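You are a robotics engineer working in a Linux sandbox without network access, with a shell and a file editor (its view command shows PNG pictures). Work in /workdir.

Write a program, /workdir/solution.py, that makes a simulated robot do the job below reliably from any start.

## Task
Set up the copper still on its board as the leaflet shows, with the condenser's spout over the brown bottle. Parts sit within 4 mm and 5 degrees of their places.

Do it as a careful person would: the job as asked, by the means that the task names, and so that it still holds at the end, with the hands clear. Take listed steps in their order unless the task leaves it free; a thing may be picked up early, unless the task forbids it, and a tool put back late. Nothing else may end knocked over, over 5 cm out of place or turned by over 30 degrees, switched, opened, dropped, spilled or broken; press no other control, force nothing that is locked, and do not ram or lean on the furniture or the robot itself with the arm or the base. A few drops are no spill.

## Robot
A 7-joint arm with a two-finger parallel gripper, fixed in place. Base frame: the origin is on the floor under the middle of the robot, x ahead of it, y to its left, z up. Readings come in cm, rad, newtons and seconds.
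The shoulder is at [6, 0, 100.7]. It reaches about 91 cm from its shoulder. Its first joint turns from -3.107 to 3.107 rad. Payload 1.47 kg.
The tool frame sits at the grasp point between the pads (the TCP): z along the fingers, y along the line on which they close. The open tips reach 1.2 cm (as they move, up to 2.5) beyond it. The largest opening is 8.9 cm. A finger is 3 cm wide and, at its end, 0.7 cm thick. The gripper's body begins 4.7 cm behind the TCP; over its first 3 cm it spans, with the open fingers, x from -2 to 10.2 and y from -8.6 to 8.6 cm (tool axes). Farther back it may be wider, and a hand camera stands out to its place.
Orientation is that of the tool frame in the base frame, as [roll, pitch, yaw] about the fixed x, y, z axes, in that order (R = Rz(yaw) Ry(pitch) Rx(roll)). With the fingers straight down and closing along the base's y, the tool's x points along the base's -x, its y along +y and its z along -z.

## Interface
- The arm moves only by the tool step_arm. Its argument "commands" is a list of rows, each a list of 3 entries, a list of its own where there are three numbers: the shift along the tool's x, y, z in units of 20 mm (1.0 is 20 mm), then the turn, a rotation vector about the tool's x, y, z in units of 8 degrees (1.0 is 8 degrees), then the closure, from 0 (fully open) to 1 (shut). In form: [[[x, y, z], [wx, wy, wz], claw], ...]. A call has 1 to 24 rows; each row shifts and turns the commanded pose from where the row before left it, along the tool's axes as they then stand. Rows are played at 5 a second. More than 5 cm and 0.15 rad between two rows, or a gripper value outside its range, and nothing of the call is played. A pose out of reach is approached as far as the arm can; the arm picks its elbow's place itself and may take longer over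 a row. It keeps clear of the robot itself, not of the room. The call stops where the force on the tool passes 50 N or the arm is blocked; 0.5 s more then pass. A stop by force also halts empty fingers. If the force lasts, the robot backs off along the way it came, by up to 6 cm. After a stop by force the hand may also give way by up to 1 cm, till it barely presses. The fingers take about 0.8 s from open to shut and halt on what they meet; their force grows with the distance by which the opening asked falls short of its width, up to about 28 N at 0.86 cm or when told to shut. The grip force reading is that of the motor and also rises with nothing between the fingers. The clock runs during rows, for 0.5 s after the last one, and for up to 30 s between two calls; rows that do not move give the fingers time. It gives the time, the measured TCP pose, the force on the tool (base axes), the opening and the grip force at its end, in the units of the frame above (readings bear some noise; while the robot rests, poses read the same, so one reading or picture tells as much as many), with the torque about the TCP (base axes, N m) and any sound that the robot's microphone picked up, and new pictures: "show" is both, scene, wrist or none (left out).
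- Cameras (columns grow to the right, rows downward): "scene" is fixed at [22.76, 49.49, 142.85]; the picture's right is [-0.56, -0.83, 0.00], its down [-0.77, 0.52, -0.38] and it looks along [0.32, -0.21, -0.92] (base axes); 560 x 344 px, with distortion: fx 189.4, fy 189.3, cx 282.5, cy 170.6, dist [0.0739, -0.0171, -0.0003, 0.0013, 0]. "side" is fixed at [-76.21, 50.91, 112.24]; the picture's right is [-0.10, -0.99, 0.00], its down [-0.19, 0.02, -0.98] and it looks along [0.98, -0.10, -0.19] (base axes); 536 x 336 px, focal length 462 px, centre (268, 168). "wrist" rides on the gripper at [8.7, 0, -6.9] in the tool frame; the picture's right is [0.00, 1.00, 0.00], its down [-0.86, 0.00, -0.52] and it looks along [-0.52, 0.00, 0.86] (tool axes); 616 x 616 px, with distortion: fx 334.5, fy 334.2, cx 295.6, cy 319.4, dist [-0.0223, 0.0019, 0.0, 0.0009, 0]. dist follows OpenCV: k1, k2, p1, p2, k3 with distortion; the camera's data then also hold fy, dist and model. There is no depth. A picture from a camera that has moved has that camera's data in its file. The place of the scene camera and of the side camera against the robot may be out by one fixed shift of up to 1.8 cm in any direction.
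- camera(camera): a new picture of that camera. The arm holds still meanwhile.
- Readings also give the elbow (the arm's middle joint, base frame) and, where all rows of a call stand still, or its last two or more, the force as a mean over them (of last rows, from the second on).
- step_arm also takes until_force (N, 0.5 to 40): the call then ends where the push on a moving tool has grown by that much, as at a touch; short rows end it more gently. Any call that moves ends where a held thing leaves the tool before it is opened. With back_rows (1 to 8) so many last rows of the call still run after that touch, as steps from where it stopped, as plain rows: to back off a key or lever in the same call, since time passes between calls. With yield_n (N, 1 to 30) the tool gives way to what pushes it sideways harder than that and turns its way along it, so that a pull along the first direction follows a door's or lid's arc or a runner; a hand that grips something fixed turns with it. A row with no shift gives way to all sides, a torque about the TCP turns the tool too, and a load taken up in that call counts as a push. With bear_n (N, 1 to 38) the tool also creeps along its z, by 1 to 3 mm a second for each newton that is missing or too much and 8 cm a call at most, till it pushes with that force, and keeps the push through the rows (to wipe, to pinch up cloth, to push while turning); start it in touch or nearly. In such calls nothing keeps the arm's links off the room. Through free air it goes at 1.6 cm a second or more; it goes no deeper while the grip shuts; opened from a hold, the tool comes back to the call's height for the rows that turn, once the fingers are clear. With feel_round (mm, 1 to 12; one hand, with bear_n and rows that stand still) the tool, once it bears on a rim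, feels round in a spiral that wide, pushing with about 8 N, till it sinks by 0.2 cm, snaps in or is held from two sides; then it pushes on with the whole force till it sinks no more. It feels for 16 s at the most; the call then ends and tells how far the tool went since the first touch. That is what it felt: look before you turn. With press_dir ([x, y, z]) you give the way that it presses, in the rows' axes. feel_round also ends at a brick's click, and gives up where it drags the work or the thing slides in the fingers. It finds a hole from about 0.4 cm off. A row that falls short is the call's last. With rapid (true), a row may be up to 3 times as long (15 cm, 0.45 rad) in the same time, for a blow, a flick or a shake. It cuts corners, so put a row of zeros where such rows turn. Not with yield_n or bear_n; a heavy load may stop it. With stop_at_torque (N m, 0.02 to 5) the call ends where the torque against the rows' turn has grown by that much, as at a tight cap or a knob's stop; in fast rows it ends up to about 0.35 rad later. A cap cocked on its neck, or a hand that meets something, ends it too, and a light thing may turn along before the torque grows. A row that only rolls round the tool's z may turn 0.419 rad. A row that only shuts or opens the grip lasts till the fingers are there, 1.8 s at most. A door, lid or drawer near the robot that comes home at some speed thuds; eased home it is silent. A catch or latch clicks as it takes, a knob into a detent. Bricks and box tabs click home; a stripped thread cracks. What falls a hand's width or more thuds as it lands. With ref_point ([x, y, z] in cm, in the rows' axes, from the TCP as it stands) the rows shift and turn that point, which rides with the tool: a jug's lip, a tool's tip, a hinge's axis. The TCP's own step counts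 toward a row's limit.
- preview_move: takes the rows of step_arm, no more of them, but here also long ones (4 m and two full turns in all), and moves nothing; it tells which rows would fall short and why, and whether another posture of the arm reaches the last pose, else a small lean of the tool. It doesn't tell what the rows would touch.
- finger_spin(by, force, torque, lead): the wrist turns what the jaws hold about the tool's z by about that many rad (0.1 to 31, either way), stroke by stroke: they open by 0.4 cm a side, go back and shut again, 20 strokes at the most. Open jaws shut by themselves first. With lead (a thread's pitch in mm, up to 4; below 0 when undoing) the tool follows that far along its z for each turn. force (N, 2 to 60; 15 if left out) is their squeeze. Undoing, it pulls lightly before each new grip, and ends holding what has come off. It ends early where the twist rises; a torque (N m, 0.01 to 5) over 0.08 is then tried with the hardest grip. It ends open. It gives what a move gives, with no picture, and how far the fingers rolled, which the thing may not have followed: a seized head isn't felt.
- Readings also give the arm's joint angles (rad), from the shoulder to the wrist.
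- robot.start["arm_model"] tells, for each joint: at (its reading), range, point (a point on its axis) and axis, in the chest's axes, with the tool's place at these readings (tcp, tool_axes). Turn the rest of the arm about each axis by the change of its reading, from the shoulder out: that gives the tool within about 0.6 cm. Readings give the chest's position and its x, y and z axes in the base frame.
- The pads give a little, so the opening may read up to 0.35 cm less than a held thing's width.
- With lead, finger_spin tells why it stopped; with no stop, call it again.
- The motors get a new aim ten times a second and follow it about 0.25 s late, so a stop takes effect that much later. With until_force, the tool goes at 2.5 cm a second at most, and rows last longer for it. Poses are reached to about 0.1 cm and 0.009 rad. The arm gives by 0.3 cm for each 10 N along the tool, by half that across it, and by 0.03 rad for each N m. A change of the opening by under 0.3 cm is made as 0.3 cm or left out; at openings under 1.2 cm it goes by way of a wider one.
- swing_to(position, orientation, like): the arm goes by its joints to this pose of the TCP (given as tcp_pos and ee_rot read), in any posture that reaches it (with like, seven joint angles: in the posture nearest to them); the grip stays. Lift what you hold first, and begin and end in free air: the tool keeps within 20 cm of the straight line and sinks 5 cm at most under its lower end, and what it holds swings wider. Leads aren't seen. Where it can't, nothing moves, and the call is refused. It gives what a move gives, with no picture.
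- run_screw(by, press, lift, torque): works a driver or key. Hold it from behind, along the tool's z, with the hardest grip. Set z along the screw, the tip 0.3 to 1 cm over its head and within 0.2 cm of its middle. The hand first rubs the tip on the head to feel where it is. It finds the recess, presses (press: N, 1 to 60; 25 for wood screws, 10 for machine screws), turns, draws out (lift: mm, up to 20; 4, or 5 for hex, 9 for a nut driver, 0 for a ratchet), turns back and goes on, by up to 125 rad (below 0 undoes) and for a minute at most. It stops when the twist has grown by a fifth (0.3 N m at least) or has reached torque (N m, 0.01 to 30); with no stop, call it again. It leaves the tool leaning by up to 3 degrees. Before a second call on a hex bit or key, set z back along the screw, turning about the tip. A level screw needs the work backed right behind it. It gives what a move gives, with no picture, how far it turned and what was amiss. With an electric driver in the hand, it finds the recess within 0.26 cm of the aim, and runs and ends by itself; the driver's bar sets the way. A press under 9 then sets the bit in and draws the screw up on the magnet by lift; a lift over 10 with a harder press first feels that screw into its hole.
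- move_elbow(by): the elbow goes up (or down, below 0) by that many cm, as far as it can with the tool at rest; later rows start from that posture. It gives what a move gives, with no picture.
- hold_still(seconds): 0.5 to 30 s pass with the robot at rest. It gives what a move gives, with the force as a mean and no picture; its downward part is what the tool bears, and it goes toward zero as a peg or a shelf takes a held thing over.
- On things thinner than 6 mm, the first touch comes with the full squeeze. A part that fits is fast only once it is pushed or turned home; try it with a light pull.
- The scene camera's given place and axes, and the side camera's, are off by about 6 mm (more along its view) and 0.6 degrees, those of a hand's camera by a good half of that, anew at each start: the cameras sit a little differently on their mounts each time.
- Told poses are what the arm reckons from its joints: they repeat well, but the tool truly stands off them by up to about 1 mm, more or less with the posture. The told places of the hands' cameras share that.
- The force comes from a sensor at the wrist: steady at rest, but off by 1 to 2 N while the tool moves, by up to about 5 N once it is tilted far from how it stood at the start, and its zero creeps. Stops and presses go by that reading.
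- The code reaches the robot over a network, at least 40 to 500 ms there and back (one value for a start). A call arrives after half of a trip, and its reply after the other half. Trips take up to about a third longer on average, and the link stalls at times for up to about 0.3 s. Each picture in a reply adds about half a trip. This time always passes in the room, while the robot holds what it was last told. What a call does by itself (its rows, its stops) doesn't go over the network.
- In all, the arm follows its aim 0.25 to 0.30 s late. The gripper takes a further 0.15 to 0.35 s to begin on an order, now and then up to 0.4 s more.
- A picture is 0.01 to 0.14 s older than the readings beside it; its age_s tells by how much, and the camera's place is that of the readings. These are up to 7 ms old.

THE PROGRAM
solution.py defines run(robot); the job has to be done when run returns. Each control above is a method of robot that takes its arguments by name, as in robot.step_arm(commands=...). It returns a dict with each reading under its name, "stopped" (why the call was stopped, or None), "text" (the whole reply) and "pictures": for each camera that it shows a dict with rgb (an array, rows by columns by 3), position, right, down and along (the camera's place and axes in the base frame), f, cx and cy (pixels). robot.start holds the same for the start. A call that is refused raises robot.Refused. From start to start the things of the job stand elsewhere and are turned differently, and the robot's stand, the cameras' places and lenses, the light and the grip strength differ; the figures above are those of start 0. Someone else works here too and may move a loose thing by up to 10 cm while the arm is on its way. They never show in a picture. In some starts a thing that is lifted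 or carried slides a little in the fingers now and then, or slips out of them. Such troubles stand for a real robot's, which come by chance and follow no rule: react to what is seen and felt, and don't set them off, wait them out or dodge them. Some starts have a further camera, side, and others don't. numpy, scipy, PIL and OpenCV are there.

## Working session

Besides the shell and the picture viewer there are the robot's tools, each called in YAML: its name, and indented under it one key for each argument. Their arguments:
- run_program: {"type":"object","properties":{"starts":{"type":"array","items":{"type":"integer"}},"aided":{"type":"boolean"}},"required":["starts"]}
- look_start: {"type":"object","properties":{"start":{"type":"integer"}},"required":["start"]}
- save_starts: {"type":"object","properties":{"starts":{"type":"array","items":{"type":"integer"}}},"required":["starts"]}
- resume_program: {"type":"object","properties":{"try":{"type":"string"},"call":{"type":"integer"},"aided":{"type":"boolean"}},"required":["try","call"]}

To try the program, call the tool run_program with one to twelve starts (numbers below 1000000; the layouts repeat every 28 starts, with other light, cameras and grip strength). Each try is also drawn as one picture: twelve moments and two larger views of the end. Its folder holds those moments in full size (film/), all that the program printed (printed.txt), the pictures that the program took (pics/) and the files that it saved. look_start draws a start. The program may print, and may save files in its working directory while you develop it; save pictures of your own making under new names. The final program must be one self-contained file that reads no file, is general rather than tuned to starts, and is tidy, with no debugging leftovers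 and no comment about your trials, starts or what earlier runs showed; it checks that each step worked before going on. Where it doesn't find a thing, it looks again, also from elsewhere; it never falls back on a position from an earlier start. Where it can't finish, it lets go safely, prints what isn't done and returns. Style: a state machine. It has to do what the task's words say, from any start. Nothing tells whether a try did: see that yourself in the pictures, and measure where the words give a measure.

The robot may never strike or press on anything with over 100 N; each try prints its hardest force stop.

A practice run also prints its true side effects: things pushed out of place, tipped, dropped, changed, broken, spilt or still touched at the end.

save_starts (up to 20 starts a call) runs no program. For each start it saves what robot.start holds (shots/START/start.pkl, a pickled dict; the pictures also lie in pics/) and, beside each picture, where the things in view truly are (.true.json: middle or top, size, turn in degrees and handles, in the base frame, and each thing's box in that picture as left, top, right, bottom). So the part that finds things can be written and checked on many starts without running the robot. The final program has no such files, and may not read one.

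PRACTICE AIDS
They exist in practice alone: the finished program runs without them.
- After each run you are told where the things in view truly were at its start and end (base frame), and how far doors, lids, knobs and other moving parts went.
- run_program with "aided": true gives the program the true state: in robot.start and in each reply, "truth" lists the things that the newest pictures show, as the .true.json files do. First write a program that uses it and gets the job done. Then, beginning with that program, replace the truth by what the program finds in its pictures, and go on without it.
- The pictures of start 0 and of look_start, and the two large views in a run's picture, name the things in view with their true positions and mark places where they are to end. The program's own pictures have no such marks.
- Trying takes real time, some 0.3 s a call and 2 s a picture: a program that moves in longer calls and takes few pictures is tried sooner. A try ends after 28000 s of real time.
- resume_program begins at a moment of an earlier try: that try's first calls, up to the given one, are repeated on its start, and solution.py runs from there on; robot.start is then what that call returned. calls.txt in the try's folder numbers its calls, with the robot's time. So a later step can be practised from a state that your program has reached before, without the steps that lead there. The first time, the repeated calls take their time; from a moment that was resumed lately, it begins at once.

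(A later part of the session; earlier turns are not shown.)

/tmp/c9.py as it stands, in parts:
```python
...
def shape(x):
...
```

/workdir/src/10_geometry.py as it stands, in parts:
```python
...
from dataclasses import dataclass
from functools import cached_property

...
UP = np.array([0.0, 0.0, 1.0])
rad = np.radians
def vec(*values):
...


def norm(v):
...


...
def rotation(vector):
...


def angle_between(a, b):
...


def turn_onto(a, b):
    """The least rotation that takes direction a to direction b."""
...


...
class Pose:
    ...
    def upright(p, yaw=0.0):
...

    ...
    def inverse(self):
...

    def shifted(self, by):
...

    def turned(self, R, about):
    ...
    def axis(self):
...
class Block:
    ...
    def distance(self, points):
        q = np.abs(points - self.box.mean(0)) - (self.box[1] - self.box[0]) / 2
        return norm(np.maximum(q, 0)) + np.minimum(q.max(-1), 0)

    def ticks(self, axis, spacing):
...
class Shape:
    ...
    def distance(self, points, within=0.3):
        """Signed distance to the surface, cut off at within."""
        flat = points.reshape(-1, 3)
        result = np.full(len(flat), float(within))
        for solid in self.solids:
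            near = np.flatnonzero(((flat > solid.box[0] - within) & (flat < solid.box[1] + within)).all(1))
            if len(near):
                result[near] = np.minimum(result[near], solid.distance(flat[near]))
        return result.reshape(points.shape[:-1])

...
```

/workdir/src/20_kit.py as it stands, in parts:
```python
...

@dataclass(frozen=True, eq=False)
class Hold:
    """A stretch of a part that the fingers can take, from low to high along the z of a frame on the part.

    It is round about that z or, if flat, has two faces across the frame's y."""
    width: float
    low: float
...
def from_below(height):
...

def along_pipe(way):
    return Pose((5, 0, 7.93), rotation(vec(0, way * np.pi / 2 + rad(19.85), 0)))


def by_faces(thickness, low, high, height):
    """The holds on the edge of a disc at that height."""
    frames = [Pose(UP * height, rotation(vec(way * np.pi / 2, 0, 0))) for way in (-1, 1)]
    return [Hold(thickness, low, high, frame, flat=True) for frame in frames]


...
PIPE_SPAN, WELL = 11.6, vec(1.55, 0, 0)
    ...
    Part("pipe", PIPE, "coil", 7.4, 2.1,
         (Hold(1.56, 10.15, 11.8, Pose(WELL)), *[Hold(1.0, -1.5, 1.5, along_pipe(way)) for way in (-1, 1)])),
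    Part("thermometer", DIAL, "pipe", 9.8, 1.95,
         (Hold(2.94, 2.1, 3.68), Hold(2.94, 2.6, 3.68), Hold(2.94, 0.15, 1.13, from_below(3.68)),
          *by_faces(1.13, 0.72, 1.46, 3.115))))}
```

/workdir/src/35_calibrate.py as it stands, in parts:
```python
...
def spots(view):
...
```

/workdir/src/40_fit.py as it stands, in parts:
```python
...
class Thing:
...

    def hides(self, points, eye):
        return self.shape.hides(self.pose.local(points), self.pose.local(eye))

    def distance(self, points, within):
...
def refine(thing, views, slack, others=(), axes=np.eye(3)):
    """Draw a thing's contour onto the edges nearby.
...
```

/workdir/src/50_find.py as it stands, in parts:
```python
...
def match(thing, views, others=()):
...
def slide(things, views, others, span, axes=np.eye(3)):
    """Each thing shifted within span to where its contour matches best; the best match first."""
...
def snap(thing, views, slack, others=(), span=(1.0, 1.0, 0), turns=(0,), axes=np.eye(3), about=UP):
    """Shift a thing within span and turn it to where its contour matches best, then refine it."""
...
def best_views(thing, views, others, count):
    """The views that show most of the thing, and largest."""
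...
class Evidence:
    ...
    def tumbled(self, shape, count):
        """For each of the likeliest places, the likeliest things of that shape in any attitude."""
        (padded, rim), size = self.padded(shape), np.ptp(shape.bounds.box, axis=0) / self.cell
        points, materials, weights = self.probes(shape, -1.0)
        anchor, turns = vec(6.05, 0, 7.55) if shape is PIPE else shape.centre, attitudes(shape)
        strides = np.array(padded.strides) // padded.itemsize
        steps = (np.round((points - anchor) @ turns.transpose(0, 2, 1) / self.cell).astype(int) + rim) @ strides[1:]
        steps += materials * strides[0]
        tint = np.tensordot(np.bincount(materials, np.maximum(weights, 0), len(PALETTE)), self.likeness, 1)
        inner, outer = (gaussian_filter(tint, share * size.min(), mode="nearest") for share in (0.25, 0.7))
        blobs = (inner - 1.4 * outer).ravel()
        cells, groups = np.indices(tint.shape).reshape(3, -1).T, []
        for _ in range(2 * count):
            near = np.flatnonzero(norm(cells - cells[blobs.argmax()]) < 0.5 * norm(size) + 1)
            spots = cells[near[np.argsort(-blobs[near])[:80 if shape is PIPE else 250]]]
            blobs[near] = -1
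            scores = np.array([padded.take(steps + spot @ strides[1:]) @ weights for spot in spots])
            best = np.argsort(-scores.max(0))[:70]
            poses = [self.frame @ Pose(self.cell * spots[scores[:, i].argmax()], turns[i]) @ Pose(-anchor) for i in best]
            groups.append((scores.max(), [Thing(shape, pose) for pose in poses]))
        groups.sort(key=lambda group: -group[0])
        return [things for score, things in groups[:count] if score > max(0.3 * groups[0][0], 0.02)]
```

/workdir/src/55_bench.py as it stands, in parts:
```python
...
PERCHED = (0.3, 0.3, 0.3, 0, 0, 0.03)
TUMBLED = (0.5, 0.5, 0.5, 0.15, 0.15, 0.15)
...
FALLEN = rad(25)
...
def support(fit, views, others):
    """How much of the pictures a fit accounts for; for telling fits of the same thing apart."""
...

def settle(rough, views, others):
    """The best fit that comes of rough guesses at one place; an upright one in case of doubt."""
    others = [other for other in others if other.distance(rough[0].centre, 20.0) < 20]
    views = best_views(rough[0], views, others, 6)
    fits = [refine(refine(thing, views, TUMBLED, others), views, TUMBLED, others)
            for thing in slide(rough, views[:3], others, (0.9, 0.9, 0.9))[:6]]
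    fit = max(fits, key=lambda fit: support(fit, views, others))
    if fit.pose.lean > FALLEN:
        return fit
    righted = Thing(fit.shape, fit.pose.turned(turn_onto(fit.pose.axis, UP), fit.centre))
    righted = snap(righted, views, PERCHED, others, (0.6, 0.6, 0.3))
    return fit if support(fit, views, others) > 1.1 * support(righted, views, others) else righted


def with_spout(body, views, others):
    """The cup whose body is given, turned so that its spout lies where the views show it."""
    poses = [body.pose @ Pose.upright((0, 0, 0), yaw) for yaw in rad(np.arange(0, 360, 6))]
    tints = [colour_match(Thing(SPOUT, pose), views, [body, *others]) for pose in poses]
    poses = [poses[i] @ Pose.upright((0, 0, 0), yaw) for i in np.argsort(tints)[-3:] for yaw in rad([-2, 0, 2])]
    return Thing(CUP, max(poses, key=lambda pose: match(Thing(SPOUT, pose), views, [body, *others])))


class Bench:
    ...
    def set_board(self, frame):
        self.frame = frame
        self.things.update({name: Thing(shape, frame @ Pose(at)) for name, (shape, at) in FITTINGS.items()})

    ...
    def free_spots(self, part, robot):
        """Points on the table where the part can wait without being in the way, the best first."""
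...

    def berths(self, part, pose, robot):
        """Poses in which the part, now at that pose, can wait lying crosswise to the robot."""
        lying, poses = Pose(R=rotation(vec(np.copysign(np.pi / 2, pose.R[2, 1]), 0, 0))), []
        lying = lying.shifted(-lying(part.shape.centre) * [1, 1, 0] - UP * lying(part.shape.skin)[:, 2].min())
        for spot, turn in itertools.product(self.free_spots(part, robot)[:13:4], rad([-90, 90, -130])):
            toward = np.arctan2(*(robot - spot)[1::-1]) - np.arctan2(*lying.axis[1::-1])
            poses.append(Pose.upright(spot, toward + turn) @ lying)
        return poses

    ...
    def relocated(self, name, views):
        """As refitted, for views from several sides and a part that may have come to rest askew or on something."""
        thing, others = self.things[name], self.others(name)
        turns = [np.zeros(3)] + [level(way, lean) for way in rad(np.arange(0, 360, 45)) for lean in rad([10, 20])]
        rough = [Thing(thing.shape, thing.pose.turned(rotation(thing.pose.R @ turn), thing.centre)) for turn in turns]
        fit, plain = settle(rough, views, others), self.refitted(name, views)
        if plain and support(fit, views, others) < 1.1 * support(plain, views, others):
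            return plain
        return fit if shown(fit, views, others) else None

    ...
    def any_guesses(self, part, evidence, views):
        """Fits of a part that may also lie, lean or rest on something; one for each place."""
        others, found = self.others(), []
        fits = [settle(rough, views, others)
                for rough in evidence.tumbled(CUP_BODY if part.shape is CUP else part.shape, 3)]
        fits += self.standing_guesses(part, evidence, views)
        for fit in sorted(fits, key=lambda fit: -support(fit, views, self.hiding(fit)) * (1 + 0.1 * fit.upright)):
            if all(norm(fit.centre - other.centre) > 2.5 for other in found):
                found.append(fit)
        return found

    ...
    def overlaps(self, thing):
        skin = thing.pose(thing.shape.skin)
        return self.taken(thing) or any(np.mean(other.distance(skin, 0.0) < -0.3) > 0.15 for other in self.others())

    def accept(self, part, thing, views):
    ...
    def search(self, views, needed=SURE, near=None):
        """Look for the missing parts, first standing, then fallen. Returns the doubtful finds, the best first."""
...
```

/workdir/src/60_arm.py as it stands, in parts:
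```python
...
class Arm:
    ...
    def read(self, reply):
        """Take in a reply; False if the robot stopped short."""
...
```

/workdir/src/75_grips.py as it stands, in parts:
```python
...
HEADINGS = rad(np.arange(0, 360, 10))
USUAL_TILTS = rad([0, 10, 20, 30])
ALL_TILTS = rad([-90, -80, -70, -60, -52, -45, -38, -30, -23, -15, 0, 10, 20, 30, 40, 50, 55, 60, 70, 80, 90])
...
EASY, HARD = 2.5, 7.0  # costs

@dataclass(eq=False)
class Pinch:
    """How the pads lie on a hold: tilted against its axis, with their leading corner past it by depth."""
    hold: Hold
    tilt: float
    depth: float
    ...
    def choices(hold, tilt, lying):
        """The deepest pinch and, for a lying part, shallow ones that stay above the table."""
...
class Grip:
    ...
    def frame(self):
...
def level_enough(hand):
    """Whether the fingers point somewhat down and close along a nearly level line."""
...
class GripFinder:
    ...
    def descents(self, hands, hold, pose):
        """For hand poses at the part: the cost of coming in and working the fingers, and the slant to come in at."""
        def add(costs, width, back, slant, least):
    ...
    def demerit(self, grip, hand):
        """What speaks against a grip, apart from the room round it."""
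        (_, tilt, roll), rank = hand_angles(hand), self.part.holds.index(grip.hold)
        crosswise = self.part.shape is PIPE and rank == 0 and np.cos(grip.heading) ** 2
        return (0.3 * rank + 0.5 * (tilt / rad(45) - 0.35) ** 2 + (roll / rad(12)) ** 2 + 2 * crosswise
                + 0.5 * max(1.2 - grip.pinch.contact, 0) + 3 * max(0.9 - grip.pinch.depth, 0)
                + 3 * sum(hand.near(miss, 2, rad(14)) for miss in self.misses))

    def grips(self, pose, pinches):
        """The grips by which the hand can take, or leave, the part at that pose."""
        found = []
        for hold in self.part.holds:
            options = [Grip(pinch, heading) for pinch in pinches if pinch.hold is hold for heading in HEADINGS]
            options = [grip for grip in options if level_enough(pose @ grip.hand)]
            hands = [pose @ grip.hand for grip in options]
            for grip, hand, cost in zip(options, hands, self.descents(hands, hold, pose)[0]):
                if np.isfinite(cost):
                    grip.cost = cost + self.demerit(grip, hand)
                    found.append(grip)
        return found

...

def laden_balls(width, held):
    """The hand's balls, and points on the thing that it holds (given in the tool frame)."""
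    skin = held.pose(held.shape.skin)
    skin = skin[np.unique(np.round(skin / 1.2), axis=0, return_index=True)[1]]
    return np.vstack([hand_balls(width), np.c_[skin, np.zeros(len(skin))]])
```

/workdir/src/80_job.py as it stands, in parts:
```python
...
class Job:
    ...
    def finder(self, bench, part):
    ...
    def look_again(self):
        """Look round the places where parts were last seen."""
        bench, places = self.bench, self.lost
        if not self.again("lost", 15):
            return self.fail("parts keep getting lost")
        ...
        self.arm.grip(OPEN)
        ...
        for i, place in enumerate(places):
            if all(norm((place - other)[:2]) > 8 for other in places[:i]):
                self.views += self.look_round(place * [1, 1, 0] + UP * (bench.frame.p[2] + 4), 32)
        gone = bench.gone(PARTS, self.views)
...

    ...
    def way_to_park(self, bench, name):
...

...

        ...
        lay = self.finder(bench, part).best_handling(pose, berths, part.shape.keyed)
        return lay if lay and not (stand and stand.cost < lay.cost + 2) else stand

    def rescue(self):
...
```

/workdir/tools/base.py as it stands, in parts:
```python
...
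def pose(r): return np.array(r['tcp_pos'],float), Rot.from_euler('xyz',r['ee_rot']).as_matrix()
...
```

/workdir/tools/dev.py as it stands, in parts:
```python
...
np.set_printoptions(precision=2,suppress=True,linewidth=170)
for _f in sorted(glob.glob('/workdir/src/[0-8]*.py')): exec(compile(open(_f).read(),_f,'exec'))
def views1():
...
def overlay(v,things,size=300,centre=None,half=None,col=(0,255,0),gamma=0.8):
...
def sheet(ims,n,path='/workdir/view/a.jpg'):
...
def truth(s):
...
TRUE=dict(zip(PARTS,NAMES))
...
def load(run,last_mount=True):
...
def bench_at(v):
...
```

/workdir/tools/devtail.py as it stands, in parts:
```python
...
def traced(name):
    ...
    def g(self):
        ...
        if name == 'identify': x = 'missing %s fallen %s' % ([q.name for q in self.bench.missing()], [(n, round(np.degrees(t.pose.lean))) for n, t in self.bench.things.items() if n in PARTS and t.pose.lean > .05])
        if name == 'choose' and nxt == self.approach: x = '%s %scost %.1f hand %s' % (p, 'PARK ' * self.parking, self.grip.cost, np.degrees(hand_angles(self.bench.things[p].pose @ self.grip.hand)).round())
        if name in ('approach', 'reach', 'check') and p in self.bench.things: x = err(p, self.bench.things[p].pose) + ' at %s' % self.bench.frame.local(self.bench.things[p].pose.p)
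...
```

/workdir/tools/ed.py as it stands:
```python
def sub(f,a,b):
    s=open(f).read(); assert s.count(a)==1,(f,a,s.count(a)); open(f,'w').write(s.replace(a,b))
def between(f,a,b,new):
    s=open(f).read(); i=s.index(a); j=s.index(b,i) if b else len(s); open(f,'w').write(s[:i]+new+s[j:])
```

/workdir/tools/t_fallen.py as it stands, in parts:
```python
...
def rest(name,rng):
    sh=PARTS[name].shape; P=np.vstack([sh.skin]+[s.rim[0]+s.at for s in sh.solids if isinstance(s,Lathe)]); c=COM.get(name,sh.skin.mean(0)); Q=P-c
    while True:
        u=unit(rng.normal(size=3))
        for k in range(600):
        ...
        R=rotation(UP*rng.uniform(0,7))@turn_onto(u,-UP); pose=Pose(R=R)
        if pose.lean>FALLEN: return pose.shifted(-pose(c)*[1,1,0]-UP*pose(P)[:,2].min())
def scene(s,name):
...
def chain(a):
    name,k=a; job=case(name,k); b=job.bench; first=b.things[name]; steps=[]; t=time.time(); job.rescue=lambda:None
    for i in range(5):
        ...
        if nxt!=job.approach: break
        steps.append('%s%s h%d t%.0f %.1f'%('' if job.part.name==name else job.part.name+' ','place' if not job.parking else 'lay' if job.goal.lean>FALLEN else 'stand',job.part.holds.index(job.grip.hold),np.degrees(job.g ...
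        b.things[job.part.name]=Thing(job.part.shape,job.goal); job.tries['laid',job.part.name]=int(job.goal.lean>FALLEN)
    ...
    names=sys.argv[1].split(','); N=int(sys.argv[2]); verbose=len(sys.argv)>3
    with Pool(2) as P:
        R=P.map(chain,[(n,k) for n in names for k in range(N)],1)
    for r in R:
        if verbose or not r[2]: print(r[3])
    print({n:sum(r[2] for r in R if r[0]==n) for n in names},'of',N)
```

```bash
cd /workdir; cat > /tmp/e2.py <<'E'
exec(open('/workdir/tools/ed.py').read())
S='/workdir/src/'
sub(S+'10_geometry.py','''        q = np.abs(points - self.box.mean(0)) - (self.box[1] - self.box[0]) / 2
        return norm(np.maximum(q, 0)) + np.minimum(q.max(-1), 0)
''','''        q = np.abs(points - (self.box[1] + self.box[0]) / 2) - (self.box[1] - self.box[0]) / 2
        return norm(np.maximum(q, 0)) + np.minimum(np.maximum(q[..., 0], q[..., 1]), 0).clip(q[..., 2], None).clip(None, 0)
''')
sub(S+'10_geometry.py','''        return norm(np.maximum(q, 0)) + np.minimum(np.maximum(q[..., 0], q[..., 1]), 0).clip(q[..., 2], None).clip(None, 0)
''','''        farthest = np.maximum(np.maximum(q[..., 0], q[..., 1]), q[..., 2])
        return norm(np.maximum(q, 0)) + np.minimum(farthest, 0)
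''')
sub(S+'10_geometry.py','''            near = np.flatnonzero(((flat > solid.box[0] - within) & (flat < solid.box[1] + within)).all(1))
''','''            x, y, z = ((flat > solid.box[0] - within) & (flat < solid.box[1] + within)).T
            near = np.flatnonzero(x & y & z)
''')
between(S+'20_kit.py','def along_pipe(','def by_faces(','''def along(*stretches):
    """The holds on straight stretches of the pipe, from either end; each is given by x and z of its ends."""
    ends = [(vec(a[0], 0, a[1]), vec(b[0], 0, b[1])) for stretch in stretches for a, b in (stretch, stretch[::-1])]
    return [Hold(1.0, 0, norm(b - a), Pose(a, rotation(vec(0, np.arctan2(*(b - a)[::2]), 0)))) for a, b in ends]


''')
sub(S+'20_kit.py','''         (Hold(1.56, 10.15, 11.8, Pose(WELL)), *[Hold(1.0, -1.5, 1.5, along_pipe(way)) for way in (-1, 1)])),
''','''         (Hold(1.56, 10.15, 11.8, Pose(WELL)),
          *along(((3.3, 8.55), (6.7, 7.32)), ((6.7, 7.32), (10.5, 5.95)), ((11.6, 0.3), (11.6, 4.6)), ((0, 5.4), (0, 8.7))))),
''')
between(S+'75_grips.py','    def grips(self, pose, pinches):','def laden_balls(','''    def usable(self, grips, pose):
        """Those of the grips by which the hand can take, or leave, the part at that pose, with their costs."""
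        found = {}
        for hold in self.part.holds:
            hands = {grip: pose @ grip.hand for grip in grips if grip.hold is hold}
            hands = {grip: hand for grip, hand in hands.items() if level_enough(hand)}
            for (grip, hand), cost in zip(hands.items(), self.descents(list(hands.values()), hold, pose)[0]):
                if np.isfinite(cost):
                    found[grip] = cost + self.demerit(grip, hand)
        return found

    def best_handling(self, pose, places, keyed):
        """The best way to take the part at pose and to leave it at one of the places, or None.

        Unless keyed, it may end turned about its own axis."""
        best = None
        for holds, tilts in ((self.part.holds[:1], USUAL_TILTS), (self.part.holds, ALL_TILTS)):
            grips = [grip for hold in holds for tilt in ([0.0] if hold.flat else tilts)
                     for grip in grips_on(hold, tilt, pose.lean > FALLEN and not hold.flat)]
            taken = self.usable(grips, pose)
            pinches = {grip.pinch for grip in taken}
            grips = taken if keyed else [grip for grip in grips if grip.pinch in pinches]
            for place in places if taken else ():
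                for (a, taking), (b, leaving) in itertools.product(taken.items(), self.usable(grips, place).items()):
                    if a is b or (a.pinch is b.pinch and not keyed):
                        turn = angle_between(pose.R @ a.hand.R[:, 1], place.R @ b.hand.R[:, 1])
                        if not best or taking + leaving + 0.1 * turn < best.cost:
                            best = Handling(self.part, a, place @ b.hand @ a.hand.inverse(), taking + leaving + 0.1 * turn)
                if best and best.cost < EASY:
                    return best
        return best


''')
sub(S+'75_grips.py','''@dataclass
class Grip:
    pinch: Pinch
    heading: float  # about the hold's axis or, if that is flat, about the part's
    cost: float = 0.0
''','''@dataclass(eq=False)
class Grip:
    pinch: Pinch
    heading: float  # about the hold's axis or, if that is flat, about the part's
''')
sub(S+'75_grips.py','''@dataclass
class Handling:''','''@cache
def grips_on(hold, tilt, lying):
    return [Grip(pinch, heading) for pinch in Pinch.choices(hold, tilt, lying) for heading in HEADINGS]


@dataclass
class Handling:''')
sub(S+'75_grips.py','''        return (0.3 * rank + ''','''        return (0.3 * min(rank, 3) + ''')
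sub(S+'10_geometry.py','from functools import cached_property','from functools import cache, cached_property')
sub(S+'55_bench.py','''    def berths(self, part, pose, robot):
        """Poses in which the part, now at that pose, can wait lying crosswise to the robot."""
        lying, poses = Pose(R=rotation(vec(np.copysign(np.pi / 2, pose.R[2, 1]), 0, 0))), []
        lying = lying.shifted(-lying(part.shape.centre) * [1, 1, 0] - UP * lying(part.shape.skin)[:, 2].min())
''','''    def shifts(self, part, pose, robot):
        """Poses in which the part can wait the same way up as now."""
        return [Pose.upright(spot, turn) @ grounded(part.shape, pose.R)
                for spot in self.free_spots(part, robot)[:13:4] for turn in rad([0, 50, -50])]

    def berths(self, part, pose, robot):
        """Poses in which the part, now at that pose, can wait lying crosswise to the robot."""
        lying, poses = grounded(part.shape, rotation(vec(np.copysign(np.pi / 2, pose.R[2, 1]), 0, 0))), []
''')
sub(S+'55_bench.py','''def with_spout(''','''def grounded(shape, R):
    """The pose in which the shape, turned that way, rests over the origin."""
    return Pose(-R @ shape.centre * [1, 1, 0] - UP * (shape.skin @ R[2]).min(), R)


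def with_spout(''')
sub(S+'80_job.py','''        return lay if lay and not (stand and stand.cost < lay.cost + 2) else stand
''','''        if stand or lay:
            return lay if lay and not (stand and stand.cost < lay.cost + 2) else stand
        return self.finder(bench, part).best_handling(pose, bench.shifts(part, pose, robot), part.shape.keyed)
''')
E
python /tmp/e2.py; sed -i 's/job.grip.cost))/COST[0]))/; s/    name,k=a; job=case(name,k);/    name,k=a; job=case(name,k); COST=[0];/' tools/t_fallen.py; sed -i "s/self.grip.cost, np.degrees/0, np.degrees/; s/%scost %.1f hand/%s%.0s hand/" tools/devtail.py; time OMP_NUM_THREADS=1 python tools/t_fallen.py pipe,thermometer 20 v
```

```text
pipe 0 ok  at [-12.  10.] lean 88 way 47 ['lay h0 t80 0.0', 'stand h0 t30 0.0', 'place h0 t10 0.0'] 17s
pipe 1 ok  at [-9. -1.] lean 87 way 156 ['lay h1 t-90 0.0', 'stand h0 t-23 0.0', 'place h0 t0 0.0'] 11s
pipe 2 ok  at [-10.  10.] lean 86 way -30 ['lay h6 t90 0.0', 'stand h0 t20 0.0', 'place h2 t70 0.0'] 13s
pipe 3 ok  at [-11.   6.] lean 88 way 163 ['lay h7 t80 0.0', 'stand h0 t60 0.0', 'place h0 t0 0.0'] 10s
pipe 4 ok  at [-11.   3.] lean 87 way -24 ['lay h1 t90 0.0', 'stand h0 t-60 0.0', 'place h0 t0 0.0'] 9s
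pipe 5 ok  at [-10.   0.] lean 86 way 145 ['lay h1 t-70 0.0', 'stand h0 t20 0.0', 'place h2 t70 0.0'] 11s
pipe 6 ok  at [-10.   5.] lean 86 way 155 ['lay h3 t70 0.0', 'stand h0 t-45 0.0', 'place h0 t10 0.0'] 6s
pipe 7 ok  at [-10.   1.] lean 87 way -33 ['lay h1 t-80 0.0', 'stand h5 t-23 0.0', 'place h0 t10 0.0'] 9s
pipe 8 ok  at [-9.  3.] lean 88 way 31 ['lay h5 t-90 0.0', 'stand h0 t20 0.0', 'place h0 t10 0.0'] 8s
pipe 9 ok  at [-14.  10.] lean 87 way 97 ['lay h0 t80 0.0', 'stand h0 t-45 0.0', 'place h2 t70 0.0'] 11s
pipe 10 BAD at [-18.   5.] lean 148 way 79 ['lay h8 t-30 0.0', 'lay h8 t-23 0.0', 'lay h8 t-23 0.0', 'lay h8 t-23 0.0', 'lay h8 t-23 0.0'] 64s
pipe 11 ok  at [-10.   4.] lean 86 way 39 ['lay h7 t70 0.0', 'stand h0 t-45 0.0', 'place h2 t70 0.0'] 13s
pipe 12 ok  at [-12.  14.] lean 86 way -128 ['lay h1 t-80 0.0', 'stand h0 t-60 0.0', 'place h0 t0 0.0'] 9s
pipe 13 ok  at [-12.   6.] lean 88 way 49 ['lay h0 t80 0.0', 'stand h0 t-38 0.0', 'place h0 t0 0.0'] 9s
pipe 14 ok  at [-10.   7.] lean 88 way -24 ['lay h6 t80 0.0', 'stand h0 t-23 0.0', 'place h0 t10 0.0'] 14s
pipe 15 ok  at [-13.   8.] lean 86 way 1 ['lay h5 t80 0.0', 'stand h5 t-23 0.0', 'place h0 t0 0.0'] 10s
pipe 16 ok  at [-14.   8.] lean 88 way 86 ['lay h0 t80 0.0', 'stand h0 t-45 0.0', 'place h2 t70 0.0'] 14s
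pipe 17 ok  at [-9.  7.] lean 86 way 31 ['lay h7 t70 0.0', 'stand h0 t50 0.0', 'place h0 t10 0.0'] 11s
pipe 18 ok  at [-9. -1.] lean 88 way -31 ['lay h5 t-90 0.0', 'stand h0 t-23 0.0', 'place h0 t10 0.0'] 14s
pipe 19 ok  at [-15.  10.] lean 87 way 83 ['lay h0 t80 0.0', 'stand h5 t-23 0.0', 'place h0 t10 0.0'] 10s
thermometer 0 BAD at [-8. -7.] lean 180 way 110 ['lay h2 t-15 0.0', 'lay h2 t0 0.0', 'lay h2 t0 0.0', 'lay h2 t0 0.0', 'lay h2 t0 0.0'] 54s
thermometer 1 ok  at [-8. 10.] lean 89 way -179 ['lay h4 t0 0.0', 'place h0 t40 0.0'] 5s
thermometer 2 BAD at [-12.   6.] lean 89 way -48 [] 3s
thermometer 3 BAD at [  4. -16.] lean 89 way 7 [] 3s
thermometer 4 ok  at [-11.   2.] lean 63 way -22 ['place h0 t-70 0.0'] 1s
thermometer 5 ok  at [ -3. -17.] lean 63 way 146 ['place h1 t-70 0.0'] 0s
thermometer 6 ok  at [-13.  -4.] lean 89 way -67 ['lay h4 t0 0.0', 'place h0 t50 0.0'] 4s
thermometer 7 ok  at [ -3. -16.] lean 89 way -142 ['lay h3 t0 0.0', 'place h0 t70 0.0'] 4s
thermometer 8 ok  at [ -3. -24.] lean 89 way 94 ['place h0 t-70 0.0'] 1s
thermometer 9 ok  at [-9. -4.] lean 63 way 122 ['place h0 t-60 0.0'] 2s
thermometer 10 ok  at [ -0. -18.] lean 180 way 63 ['lay h2 t0 0.0', 'lay h2 t70 0.0', 'place h0 t40 0.0'] 15s
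thermometer 11 ok  at [-19. -15.] lean 63 way 6 ['place h0 t40 0.0'] 1s
thermometer 12 ok  at [-12.  -2.] lean 63 way -36 ['place h0 t70 0.0'] 1s
thermometer 13 ok  at [-8. 15.] lean 63 way -61 ['lay h0 t-90 0.0', 'place h0 t60 0.0'] 5s
thermometer 14 ok  at [-10.   0.] lean 180 way 180 ['lay h2 t0 0.0', 'lay h2 t70 0.0', 'place h1 t40 0.0'] 15s
thermometer 15 ok  at [-4. 20.] lean 180 way 151 ['lay h2 t70 0.0', 'place h0 t40 0.0'] 6s
thermometer 16 BAD at [-10.  -1.] lean 89 way -6 [] 3s
thermometer 17 BAD at [-10. -11.] lean 180 way 132 ['lay h2 t0 0.0', 'lay h2 t0 0.0', 'lay h2 t0 0.0', 'lay h2 t0 0.0', 'lay h2 t0 0.0'] 54s
thermometer 18 ok  at [-9.  0.] lean 180 way 93 ['lay h2 t-15 0.0', 'lay h2 t70 0.0', 'place h0 t50 0.0'] 10s
thermometer 19 ok  at [-10.   1.] lean 89 way -97 ['place h0 t50 0.0'] 1s
{'pipe': 19, 'thermometer': 15} of 20
real	4m17.689s
user	7m46.284s
sys	0m2.115s
```

```bash
cd /workdir; cat > /tmp/e3.py <<'E'
exec(open('/workdir/tools/ed.py').read())
S='/workdir/src/'
sub(S+'20_kit.py','''          *by_faces(1.13, 0.72, 1.46, 3.115))))}''','''          *by_faces(1.13, 0.72, 1.46, 3.115),
          Hold(0.38, 1.9, 3.6, from_below(3.68)), Hold(0.38, -1.2, 1.8), Hold(0.38, 0.3, 1.8))))}''')
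E
python /tmp/e3.py; sed -i "s/ t%.0f %.1f'%/ t%.0f%.0s'%/" tools/t_fallen.py; time OMP_NUM_THREADS=1 timeout 570 python tools/t_fallen.py thermometer,column,coil,bottle,head 16 v
```

```text
/workdir/src/60_arm.py:18: RuntimeWarning: invalid value encountered in arcsin
  return vec(np.arctan2(R[1, 0], R[0, 0]), np.arcsin(R[2, 0]), np.arctan2(-R[2, 1], -R[2, 2]))
/workdir/src/60_arm.py:18: RuntimeWarning: invalid value encountered in arcsin
  return vec(np.arctan2(R[1, 0], R[0, 0]), np.arcsin(R[2, 0]), np.arctan2(-R[2, 1], -R[2, 2]))

real	9m30.016s
user	0m0.485s
sys	0m0.090s
```

```bash
cd /workdir; pkill -f t_fallen; python - <<'E'
exec(open('/workdir/tools/ed.py').read())
sub('/workdir/src/60_arm.py','np.arcsin(R[2, 0])','np.arcsin(np.clip(R[2, 0], -1, 1))')
between('/workdir/tools/t_fallen.py',"    with Pool(2) as P:","    print({n:","""    R=[]
    with Pool(2) as P:
        for r in P.imap(chain,[(n,k) for n in names for k in range(N)],1):
            R.append(r)
            if verbose or not r[2]: print(r[3],flush=True)
""")
sub('/workdir/tools/t_fallen.py',"    while True:\n        u=unit","    for _ in range(30):\n        u=unit")
sub('/workdir/tools/t_fallen.py',"        if pose.lean>FALLEN: return pose","        if pose.lean>FALLEN or _==29: return pose")
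E
(OMP_NUM_THREADS=1 timeout 1500 python tools/t_fallen.py thermometer,column,coil,bottle,head 16 v > /tmp/fallen.txt 2>&1 &) ; sleep 420; cat /tmp/fallen.txt
```

```text
thermometer 0 ok  at [-8. -7.] lean 180 way 110 ['lay h5 t-23', 'place h0 t60'] 12s
thermometer 1 ok  at [-8. 10.] lean 89 way -179 ['lay h4 t0', 'place h0 t40'] 10s
thermometer 2 BAD at [-12.   6.] lean 89 way -48 [] 7s
thermometer 3 ok  at [  4. -16.] lean 89 way 7 ['lay h6 t-80', 'place h0 t60'] 9s
thermometer 4 ok  at [-11.   2.] lean 63 way -22 ['place h0 t-70'] 1s
thermometer 5 ok  at [ -3. -17.] lean 63 way 146 ['place h1 t-70'] 1s
thermometer 6 ok  at [-13.  -4.] lean 89 way -67 ['lay h6 t70', 'place h0 t60'] 10s
thermometer 7 ok  at [ -3. -16.] lean 89 way -142 ['lay h3 t0', 'place h0 t70'] 9s
thermometer 8 ok  at [ -3. -24.] lean 89 way 94 ['place h0 t-70'] 1s
thermometer 9 ok  at [-9. -4.] lean 63 way 122 ['place h0 t-60'] 2s
thermometer 10 ok  at [ -0. -18.] lean 180 way 63 ['lay h5 t-23', 'place h0 t70'] 12s
thermometer 11 ok  at [-19. -15.] lean 63 way 6 ['place h0 t40'] 1s
thermometer 12 ok  at [-12.  -2.] lean 63 way -36 ['place h0 t70'] 1s
thermometer 13 ok  at [-8. 15.] lean 63 way -61 ['lay h0 t-90', 'place h0 t60'] 10s
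thermometer 14 ok  at [-10.   0.] lean 180 way 180 ['lay h5 t-23', 'place h0 t70'] 11s
thermometer 15 ok  at [-4. 20.] lean 180 way 151 ['lay h5 t-23', 'place h0 t70'] 12s
column 0 ok  at [13. 25.] lean 89 way -29 ['lay h2 t-60', 'stand h0 t-60', 'place h0 t10'] 9s
column 1 BAD at [13. 13.] lean 89 way 28 [] 35s
column 2 BAD at [14. 15.] lean 89 way -160 [] 27s
column 3 ok  at [12. 15.] lean 89 way 160 ['stand h0 t-70', 'place h0 t10'] 1s
column 4 ok  at [10. 18.] lean 180 way 19 ['lay h2 t-38', 'stand h0 t-70', 'place h0 t10'] 14s
column 5 ok  at [14. 16.] lean 89 way -96 ['lay h0 t-90', 'stand h0 t-60', 'place h0 t10'] 12s
column 6 ok  at [-6. 17.] lean 180 way 72 ['lay h2 t50', 'stand h0 t70', 'place h0 t10'] 9s
column 7 ok  at [11. 19.] lean 89 way -173 ['stand h0 t-70', 'place h0 t10'] 1s
column 8 ok  at [10. 16.] lean 89 way -70 ['lay h2 t70', 'stand h0 t-70', 'place h0 t0'] 13s
column 9 ok  at [ 9. 14.] lean 180 way -5 ['lay h2 t40', 'stand h0 t-70', 'place h0 t10'] 10s
column 10 ok  at [10. 20.] lean 89 way -45 ['lay h0 t90', 'stand h0 t70', 'place h0 t10'] 6s
column 11 ok  at [ 4. 19.] lean 180 way 168 ['lay h2 t50', 'stand h0 t-52', 'place h0 t10'] 5s
column 12 ok  at [ 7. 20.] lean 180 way 30 ['lay h2 t30', 'stand h0 t-70', 'place h0 t0'] 10s
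column 13 ok  at [12. 14.] lean 89 way 90 ['lay h1 t90', 'stand h0 t20', 'place h0 t0'] 14s
column 14 ok  at [ 8. 17.] lean 89 way 170 ['lay h0 t-90', 'stand h0 t-45', 'place h0 t10'] 11s
column 15 ok  at [11. 15.] lean 89 way 92 ['stand h0 t-60', 'place h0 t0'] 2s
coil 0 ok  at [ -9. -16.] lean 90 way -70 ['stand h0 t70', 'place h0 t10'] 3s
coil 1 ok  at [ -2. -21.] lean 90 way -13 ['lay h0 t-90', 'stand h0 t-70', 'place h0 t10'] 33s
coil 2 ok  at [ -2. -18.] lean 90 way 126 ['lay h1 t-90', 'stand h0 t-52', 'place h0 t10'] 43s
coil 3 ok  at [ -2. -23.] lean 90 way 147 ['stand h0 t-70', 'place h0 t10'] 2s
coil 4 ok  at [ -1. -20.] lean 90 way -3 ['lay h0 t-90', 'stand h0 t-60', 'place h0 t10'] 36s
coil 5 ok  at [ -5. -20.] lean 90 way -105 ['stand h0 t-70', 'place h0 t10'] 2s
coil 6 ok  at [  1. -27.] lean 90 way -179 ['stand h0 t-70', 'place h0 t10'] 3s
```

```bash
cd /workdir; sleep 120; tail -n +40 /tmp/fallen.txt; cat > /tmp/e4.py <<'E'
exec(open('/workdir/tools/ed.py').read())
S='/workdir/src/'
sub(S+'40_fit.py','''    def hides(self, points, eye):
        return self.shape.hides''','''    def sinks_into(self, table):
        return self.pose(self.shape.skin)[:, 2].min() < table - 0.6

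    def hides(self, points, eye):
        return self.shape.hides''')
between(S+'55_bench.py','def settle(','def grounded(','''def settle(rough, views, others, table):
    """The best fit that comes of rough guesses at one place; an upright one in case of doubt."""
    def worth(fit):
        return support(fit, views, others) * (not fit.sinks_into(table))

    others = [other for other in others if other.distance(rough[0].centre, 20.0) < 20]
    views = best_views(rough[0], views, others, 6)
    rough = sorted(slide(rough, views[:3], others, (0.9, 0.9, 0.9)), key=lambda thing: thing.sinks_into(table - 0.3))
    fit = max((refine(refine(thing, views, TUMBLED, others), views, TUMBLED, others) for thing in rough[:6]), key=worth)
    if fit.pose.lean > FALLEN:
        return fit
    righted = Thing(fit.shape, fit.pose.turned(turn_onto(fit.pose.axis, UP), fit.centre))
    righted = snap(righted, views, PERCHED, others, (0.6, 0.6, 0.3))
    return fit if worth(fit) > 1.1 * worth(righted) else righted


''')
sub(S+'55_bench.py','settle(rough, views, others), self.refitted','settle(rough, views, others, self.table), self.refitted')
sub(S+'55_bench.py','fits = [settle(rough, views, others)\n','fits = [settle(rough, views, others, self.table)\n')
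sub(S+'55_bench.py','        self.frame = frame\n','        self.frame, self.table = frame, frame.p[2]\n')
sub(S+'55_bench.py','''        return self.taken(thing) or any(np.mean(other.distance(skin, 0.0) < -0.3) > 0.15 for other in self.others())
''','''        return (self.taken(thing) or thing.sinks_into(self.table)
                or any(np.mean(other.distance(skin, 0.0) < -0.3) > 0.15 for other in self.others()))
''')
sub(S+'50_find.py','''        tint = np.tensordot(''','''        lowest = ((shape.skin - anchor) @ turns[:, 2].T).min(0)
        tint = np.tensordot(''')
sub(S+'50_find.py','''            best = np.argsort(-scores.max(0))[:70]
''','''            scores[self.cell * spots[:, 2:] + lowest < -1.2] = 0  # it would reach into the table
            best = np.argsort(-scores.max(0))[:70]
''')
s=open(S+'80_job.py').read().replace('bench.frame.p[2]','bench.table'); open(S+'80_job.py','w').write(s)
E
python /tmp/e4.py; cat > /tmp/d11.py <<'E'
exec(open('/workdir/tools/dev.py').read())
ims=[]
for run,name in (('021_start14','thermometer'),('021_start10','thermometer'),('021_start13','pipe'),('021_start5','column'),('021_start12','coil'),('021_start12','pipe'),('016_start1','pipe')):
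    d,m,V=load(run); W=[v for v in V if v.state=='look_again' and v.part==name][:3]
    b=bench_at(W[0]); b.shaken.add(name); t=time.time(); r=b.search(W); T=b.things.get(name) or r and r[0][1]; tr=W[-1].truth.get(TRUE[name])
    print(run,name,name in b.things,T and (T.centre,round(np.degrees(T.pose.lean)),round(match(T,W,b.others(name)),2)),tr and (tr['centre'],tr['tilt']),'%.1fs'%(time.time()-t))
    if T: ims+=[overlay(v,[(T.shape,T.pose)],250) for v in W]
sheet(ims,6)
E
python /tmp/d11.py
```

```text
coil 7 BAD at [-12.   3.] lean 90 way -159 ['pipe stand h0 t10', 'pipe stand h0 t10', 'pipe stand h0 t10', 'pipe stand h0 t10', 'pipe stand h0 t10'] 285s
coil 8 BAD at [-11.  -3.] lean 90 way -121 [] 83s
coil 9 ok  at [  4. -25.] lean 90 way -77 ['lay h0 t-90', 'stand h0 t-60', 'place h0 t10'] 30s
coil 10 ok  at [  1. -21.] lean 90 way 49 ['lay h0 t-90', 'stand h0 t20', 'place h0 t20'] 40s
coil 11 ok  at [-12. -26.] lean 90 way -178 ['stand h0 t-70', 'place h0 t10'] 2s
coil 12 ok  at [ -2. -19.] lean 90 way -33 ['lay h0 t90', 'stand h0 t55', 'place h0 t10'] 29s
coil 13 ok  at [ -9. -21.] lean 90 way -31 ['stand h0 t70', 'place h0 t10'] 2s
coil 14 ok  at [ -3. -22.] lean 90 way 101 ['stand h0 t-70', 'place h0 t10'] 2s
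coil 15 ok  at [-14. -23.] lean 90 way 105 ['stand h0 t-70', 'place h0 t10'] 2s
bottle 0 ok  at [-10.  -7.] lean 91 way -174 ['lay h0 t90', 'stand h2 t-70', 'place h0 t0'] 5s
bottle 1 ok  at [ -2. -28.] lean 91 way -11 ['lay h2 t-90', 'stand h2 t70', 'place h0 t0'] 7s
bottle 2 ok  at [-14. -23.] lean 91 way 124 ['lay h0 t-90', 'stand h2 t-70', 'place h0 t0'] 4s
bottle 3 ok  at [-12. -26.] lean 91 way 2 ['lay h0 t90', 'stand h2 t70', 'place h0 t0'] 5s
bottle 4 BAD at [-9. -6.] lean 91 way -78 [] 13s
bottle 5 ok  at [ -8. -11.] lean 91 way 97 ['lay h2 t-90', 'stand h0 t-45', 'place h0 t10'] 6s
bottle 6 ok  at [  3. -21.] lean 91 way -137 ['lay h2 t-90', 'stand h2 t70', 'place h0 t0'] 5s
bottle 7 ok  at [ -2. -20.] lean 91 way -175 ['lay h0 t-90', 'stand h0 t-45', 'place h0 t0'] 8s
bottle 8 ok  at [ -1. -19.] lean 91 way -75 ['lay h0 t90', 'stand h0 t-45', 'place h0 t0'] 7s
bottle 9 ok  at [-14. -19.] lean 91 way 105 ['lay h0 t-90', 'stand h2 t-45', 'place h0 t0'] 7s
bottle 10 ok  at [ -7. -18.] lean 91 way -37 ['lay h0 t90', 'stand h0 t70', 'place h0 t0'] 12s
bottle 11 BAD at [ -6. -17.] lean 180 way -180 [] 14s
bottle 12 ok  at [ -1. -29.] lean 91 way -133 ['lay h2 t-90', 'stand h2 t70', 'place h0 t0'] 5s
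bottle 13 ok  at [ -5. -19.] lean 91 way -9 ['lay h0 t90', 'stand h0 t-52', 'place h0 t0'] 8s
bottle 14 ok  at [-14. -20.] lean 91 way -78 ['lay h0 t90', 'stand h2 t-45', 'place h0 t0'] 7s
bottle 15 ok  at [  1. -28.] lean 91 way -83 ['lay h0 t-90', 'stand h2 t-70', 'place h0 t0'] 4s
head 0 BAD at [ 6. 24.] lean 120 way -155 [] 28s
head 1 BAD at [12. 27.] lean 120 way 5 [] 39s
head 2 BAD at [ 3. 18.] lean 120 way 10 [] 34s
021_start14 thermometer True (array([32.99, 36.34, 74.83]), 177, 0.5) ([33.0, 36.3, 74.8], 180) 5.4s
021_start10 thermometer True (array([40.35, 21.98, 74.91]), 177, 0.5) ([40.4, 21.8, 74.8], 180) 4.8s
021_start13 pipe True (array([37.93, -9.72, 73.61]), 91, 0.44) ([37.8, -9.8, 73.7], 90) 21.9s
021_start5 column True (array([46.1 , 57.14, 75.85]), 89, 0.45) ([46.0, 57.2, 75.8], 90) 14.3s
021_start12 coil True (array([56.31,  1.56, 75.57]), 90, 0.41) ([56.4, 1.6, 75.5], 90) 12.1s
021_start12 pipe False (array([33.39, 33.41, 79.9 ]), 115, 0.35) ([33.2, 33.1, 79.2], 110) 30.9s
016_start1 pipe True (array([39.02, -3.78, 74.36]), 87, 0.46) ([39.1, -3.8, 74.4], 89) 30.2s
```

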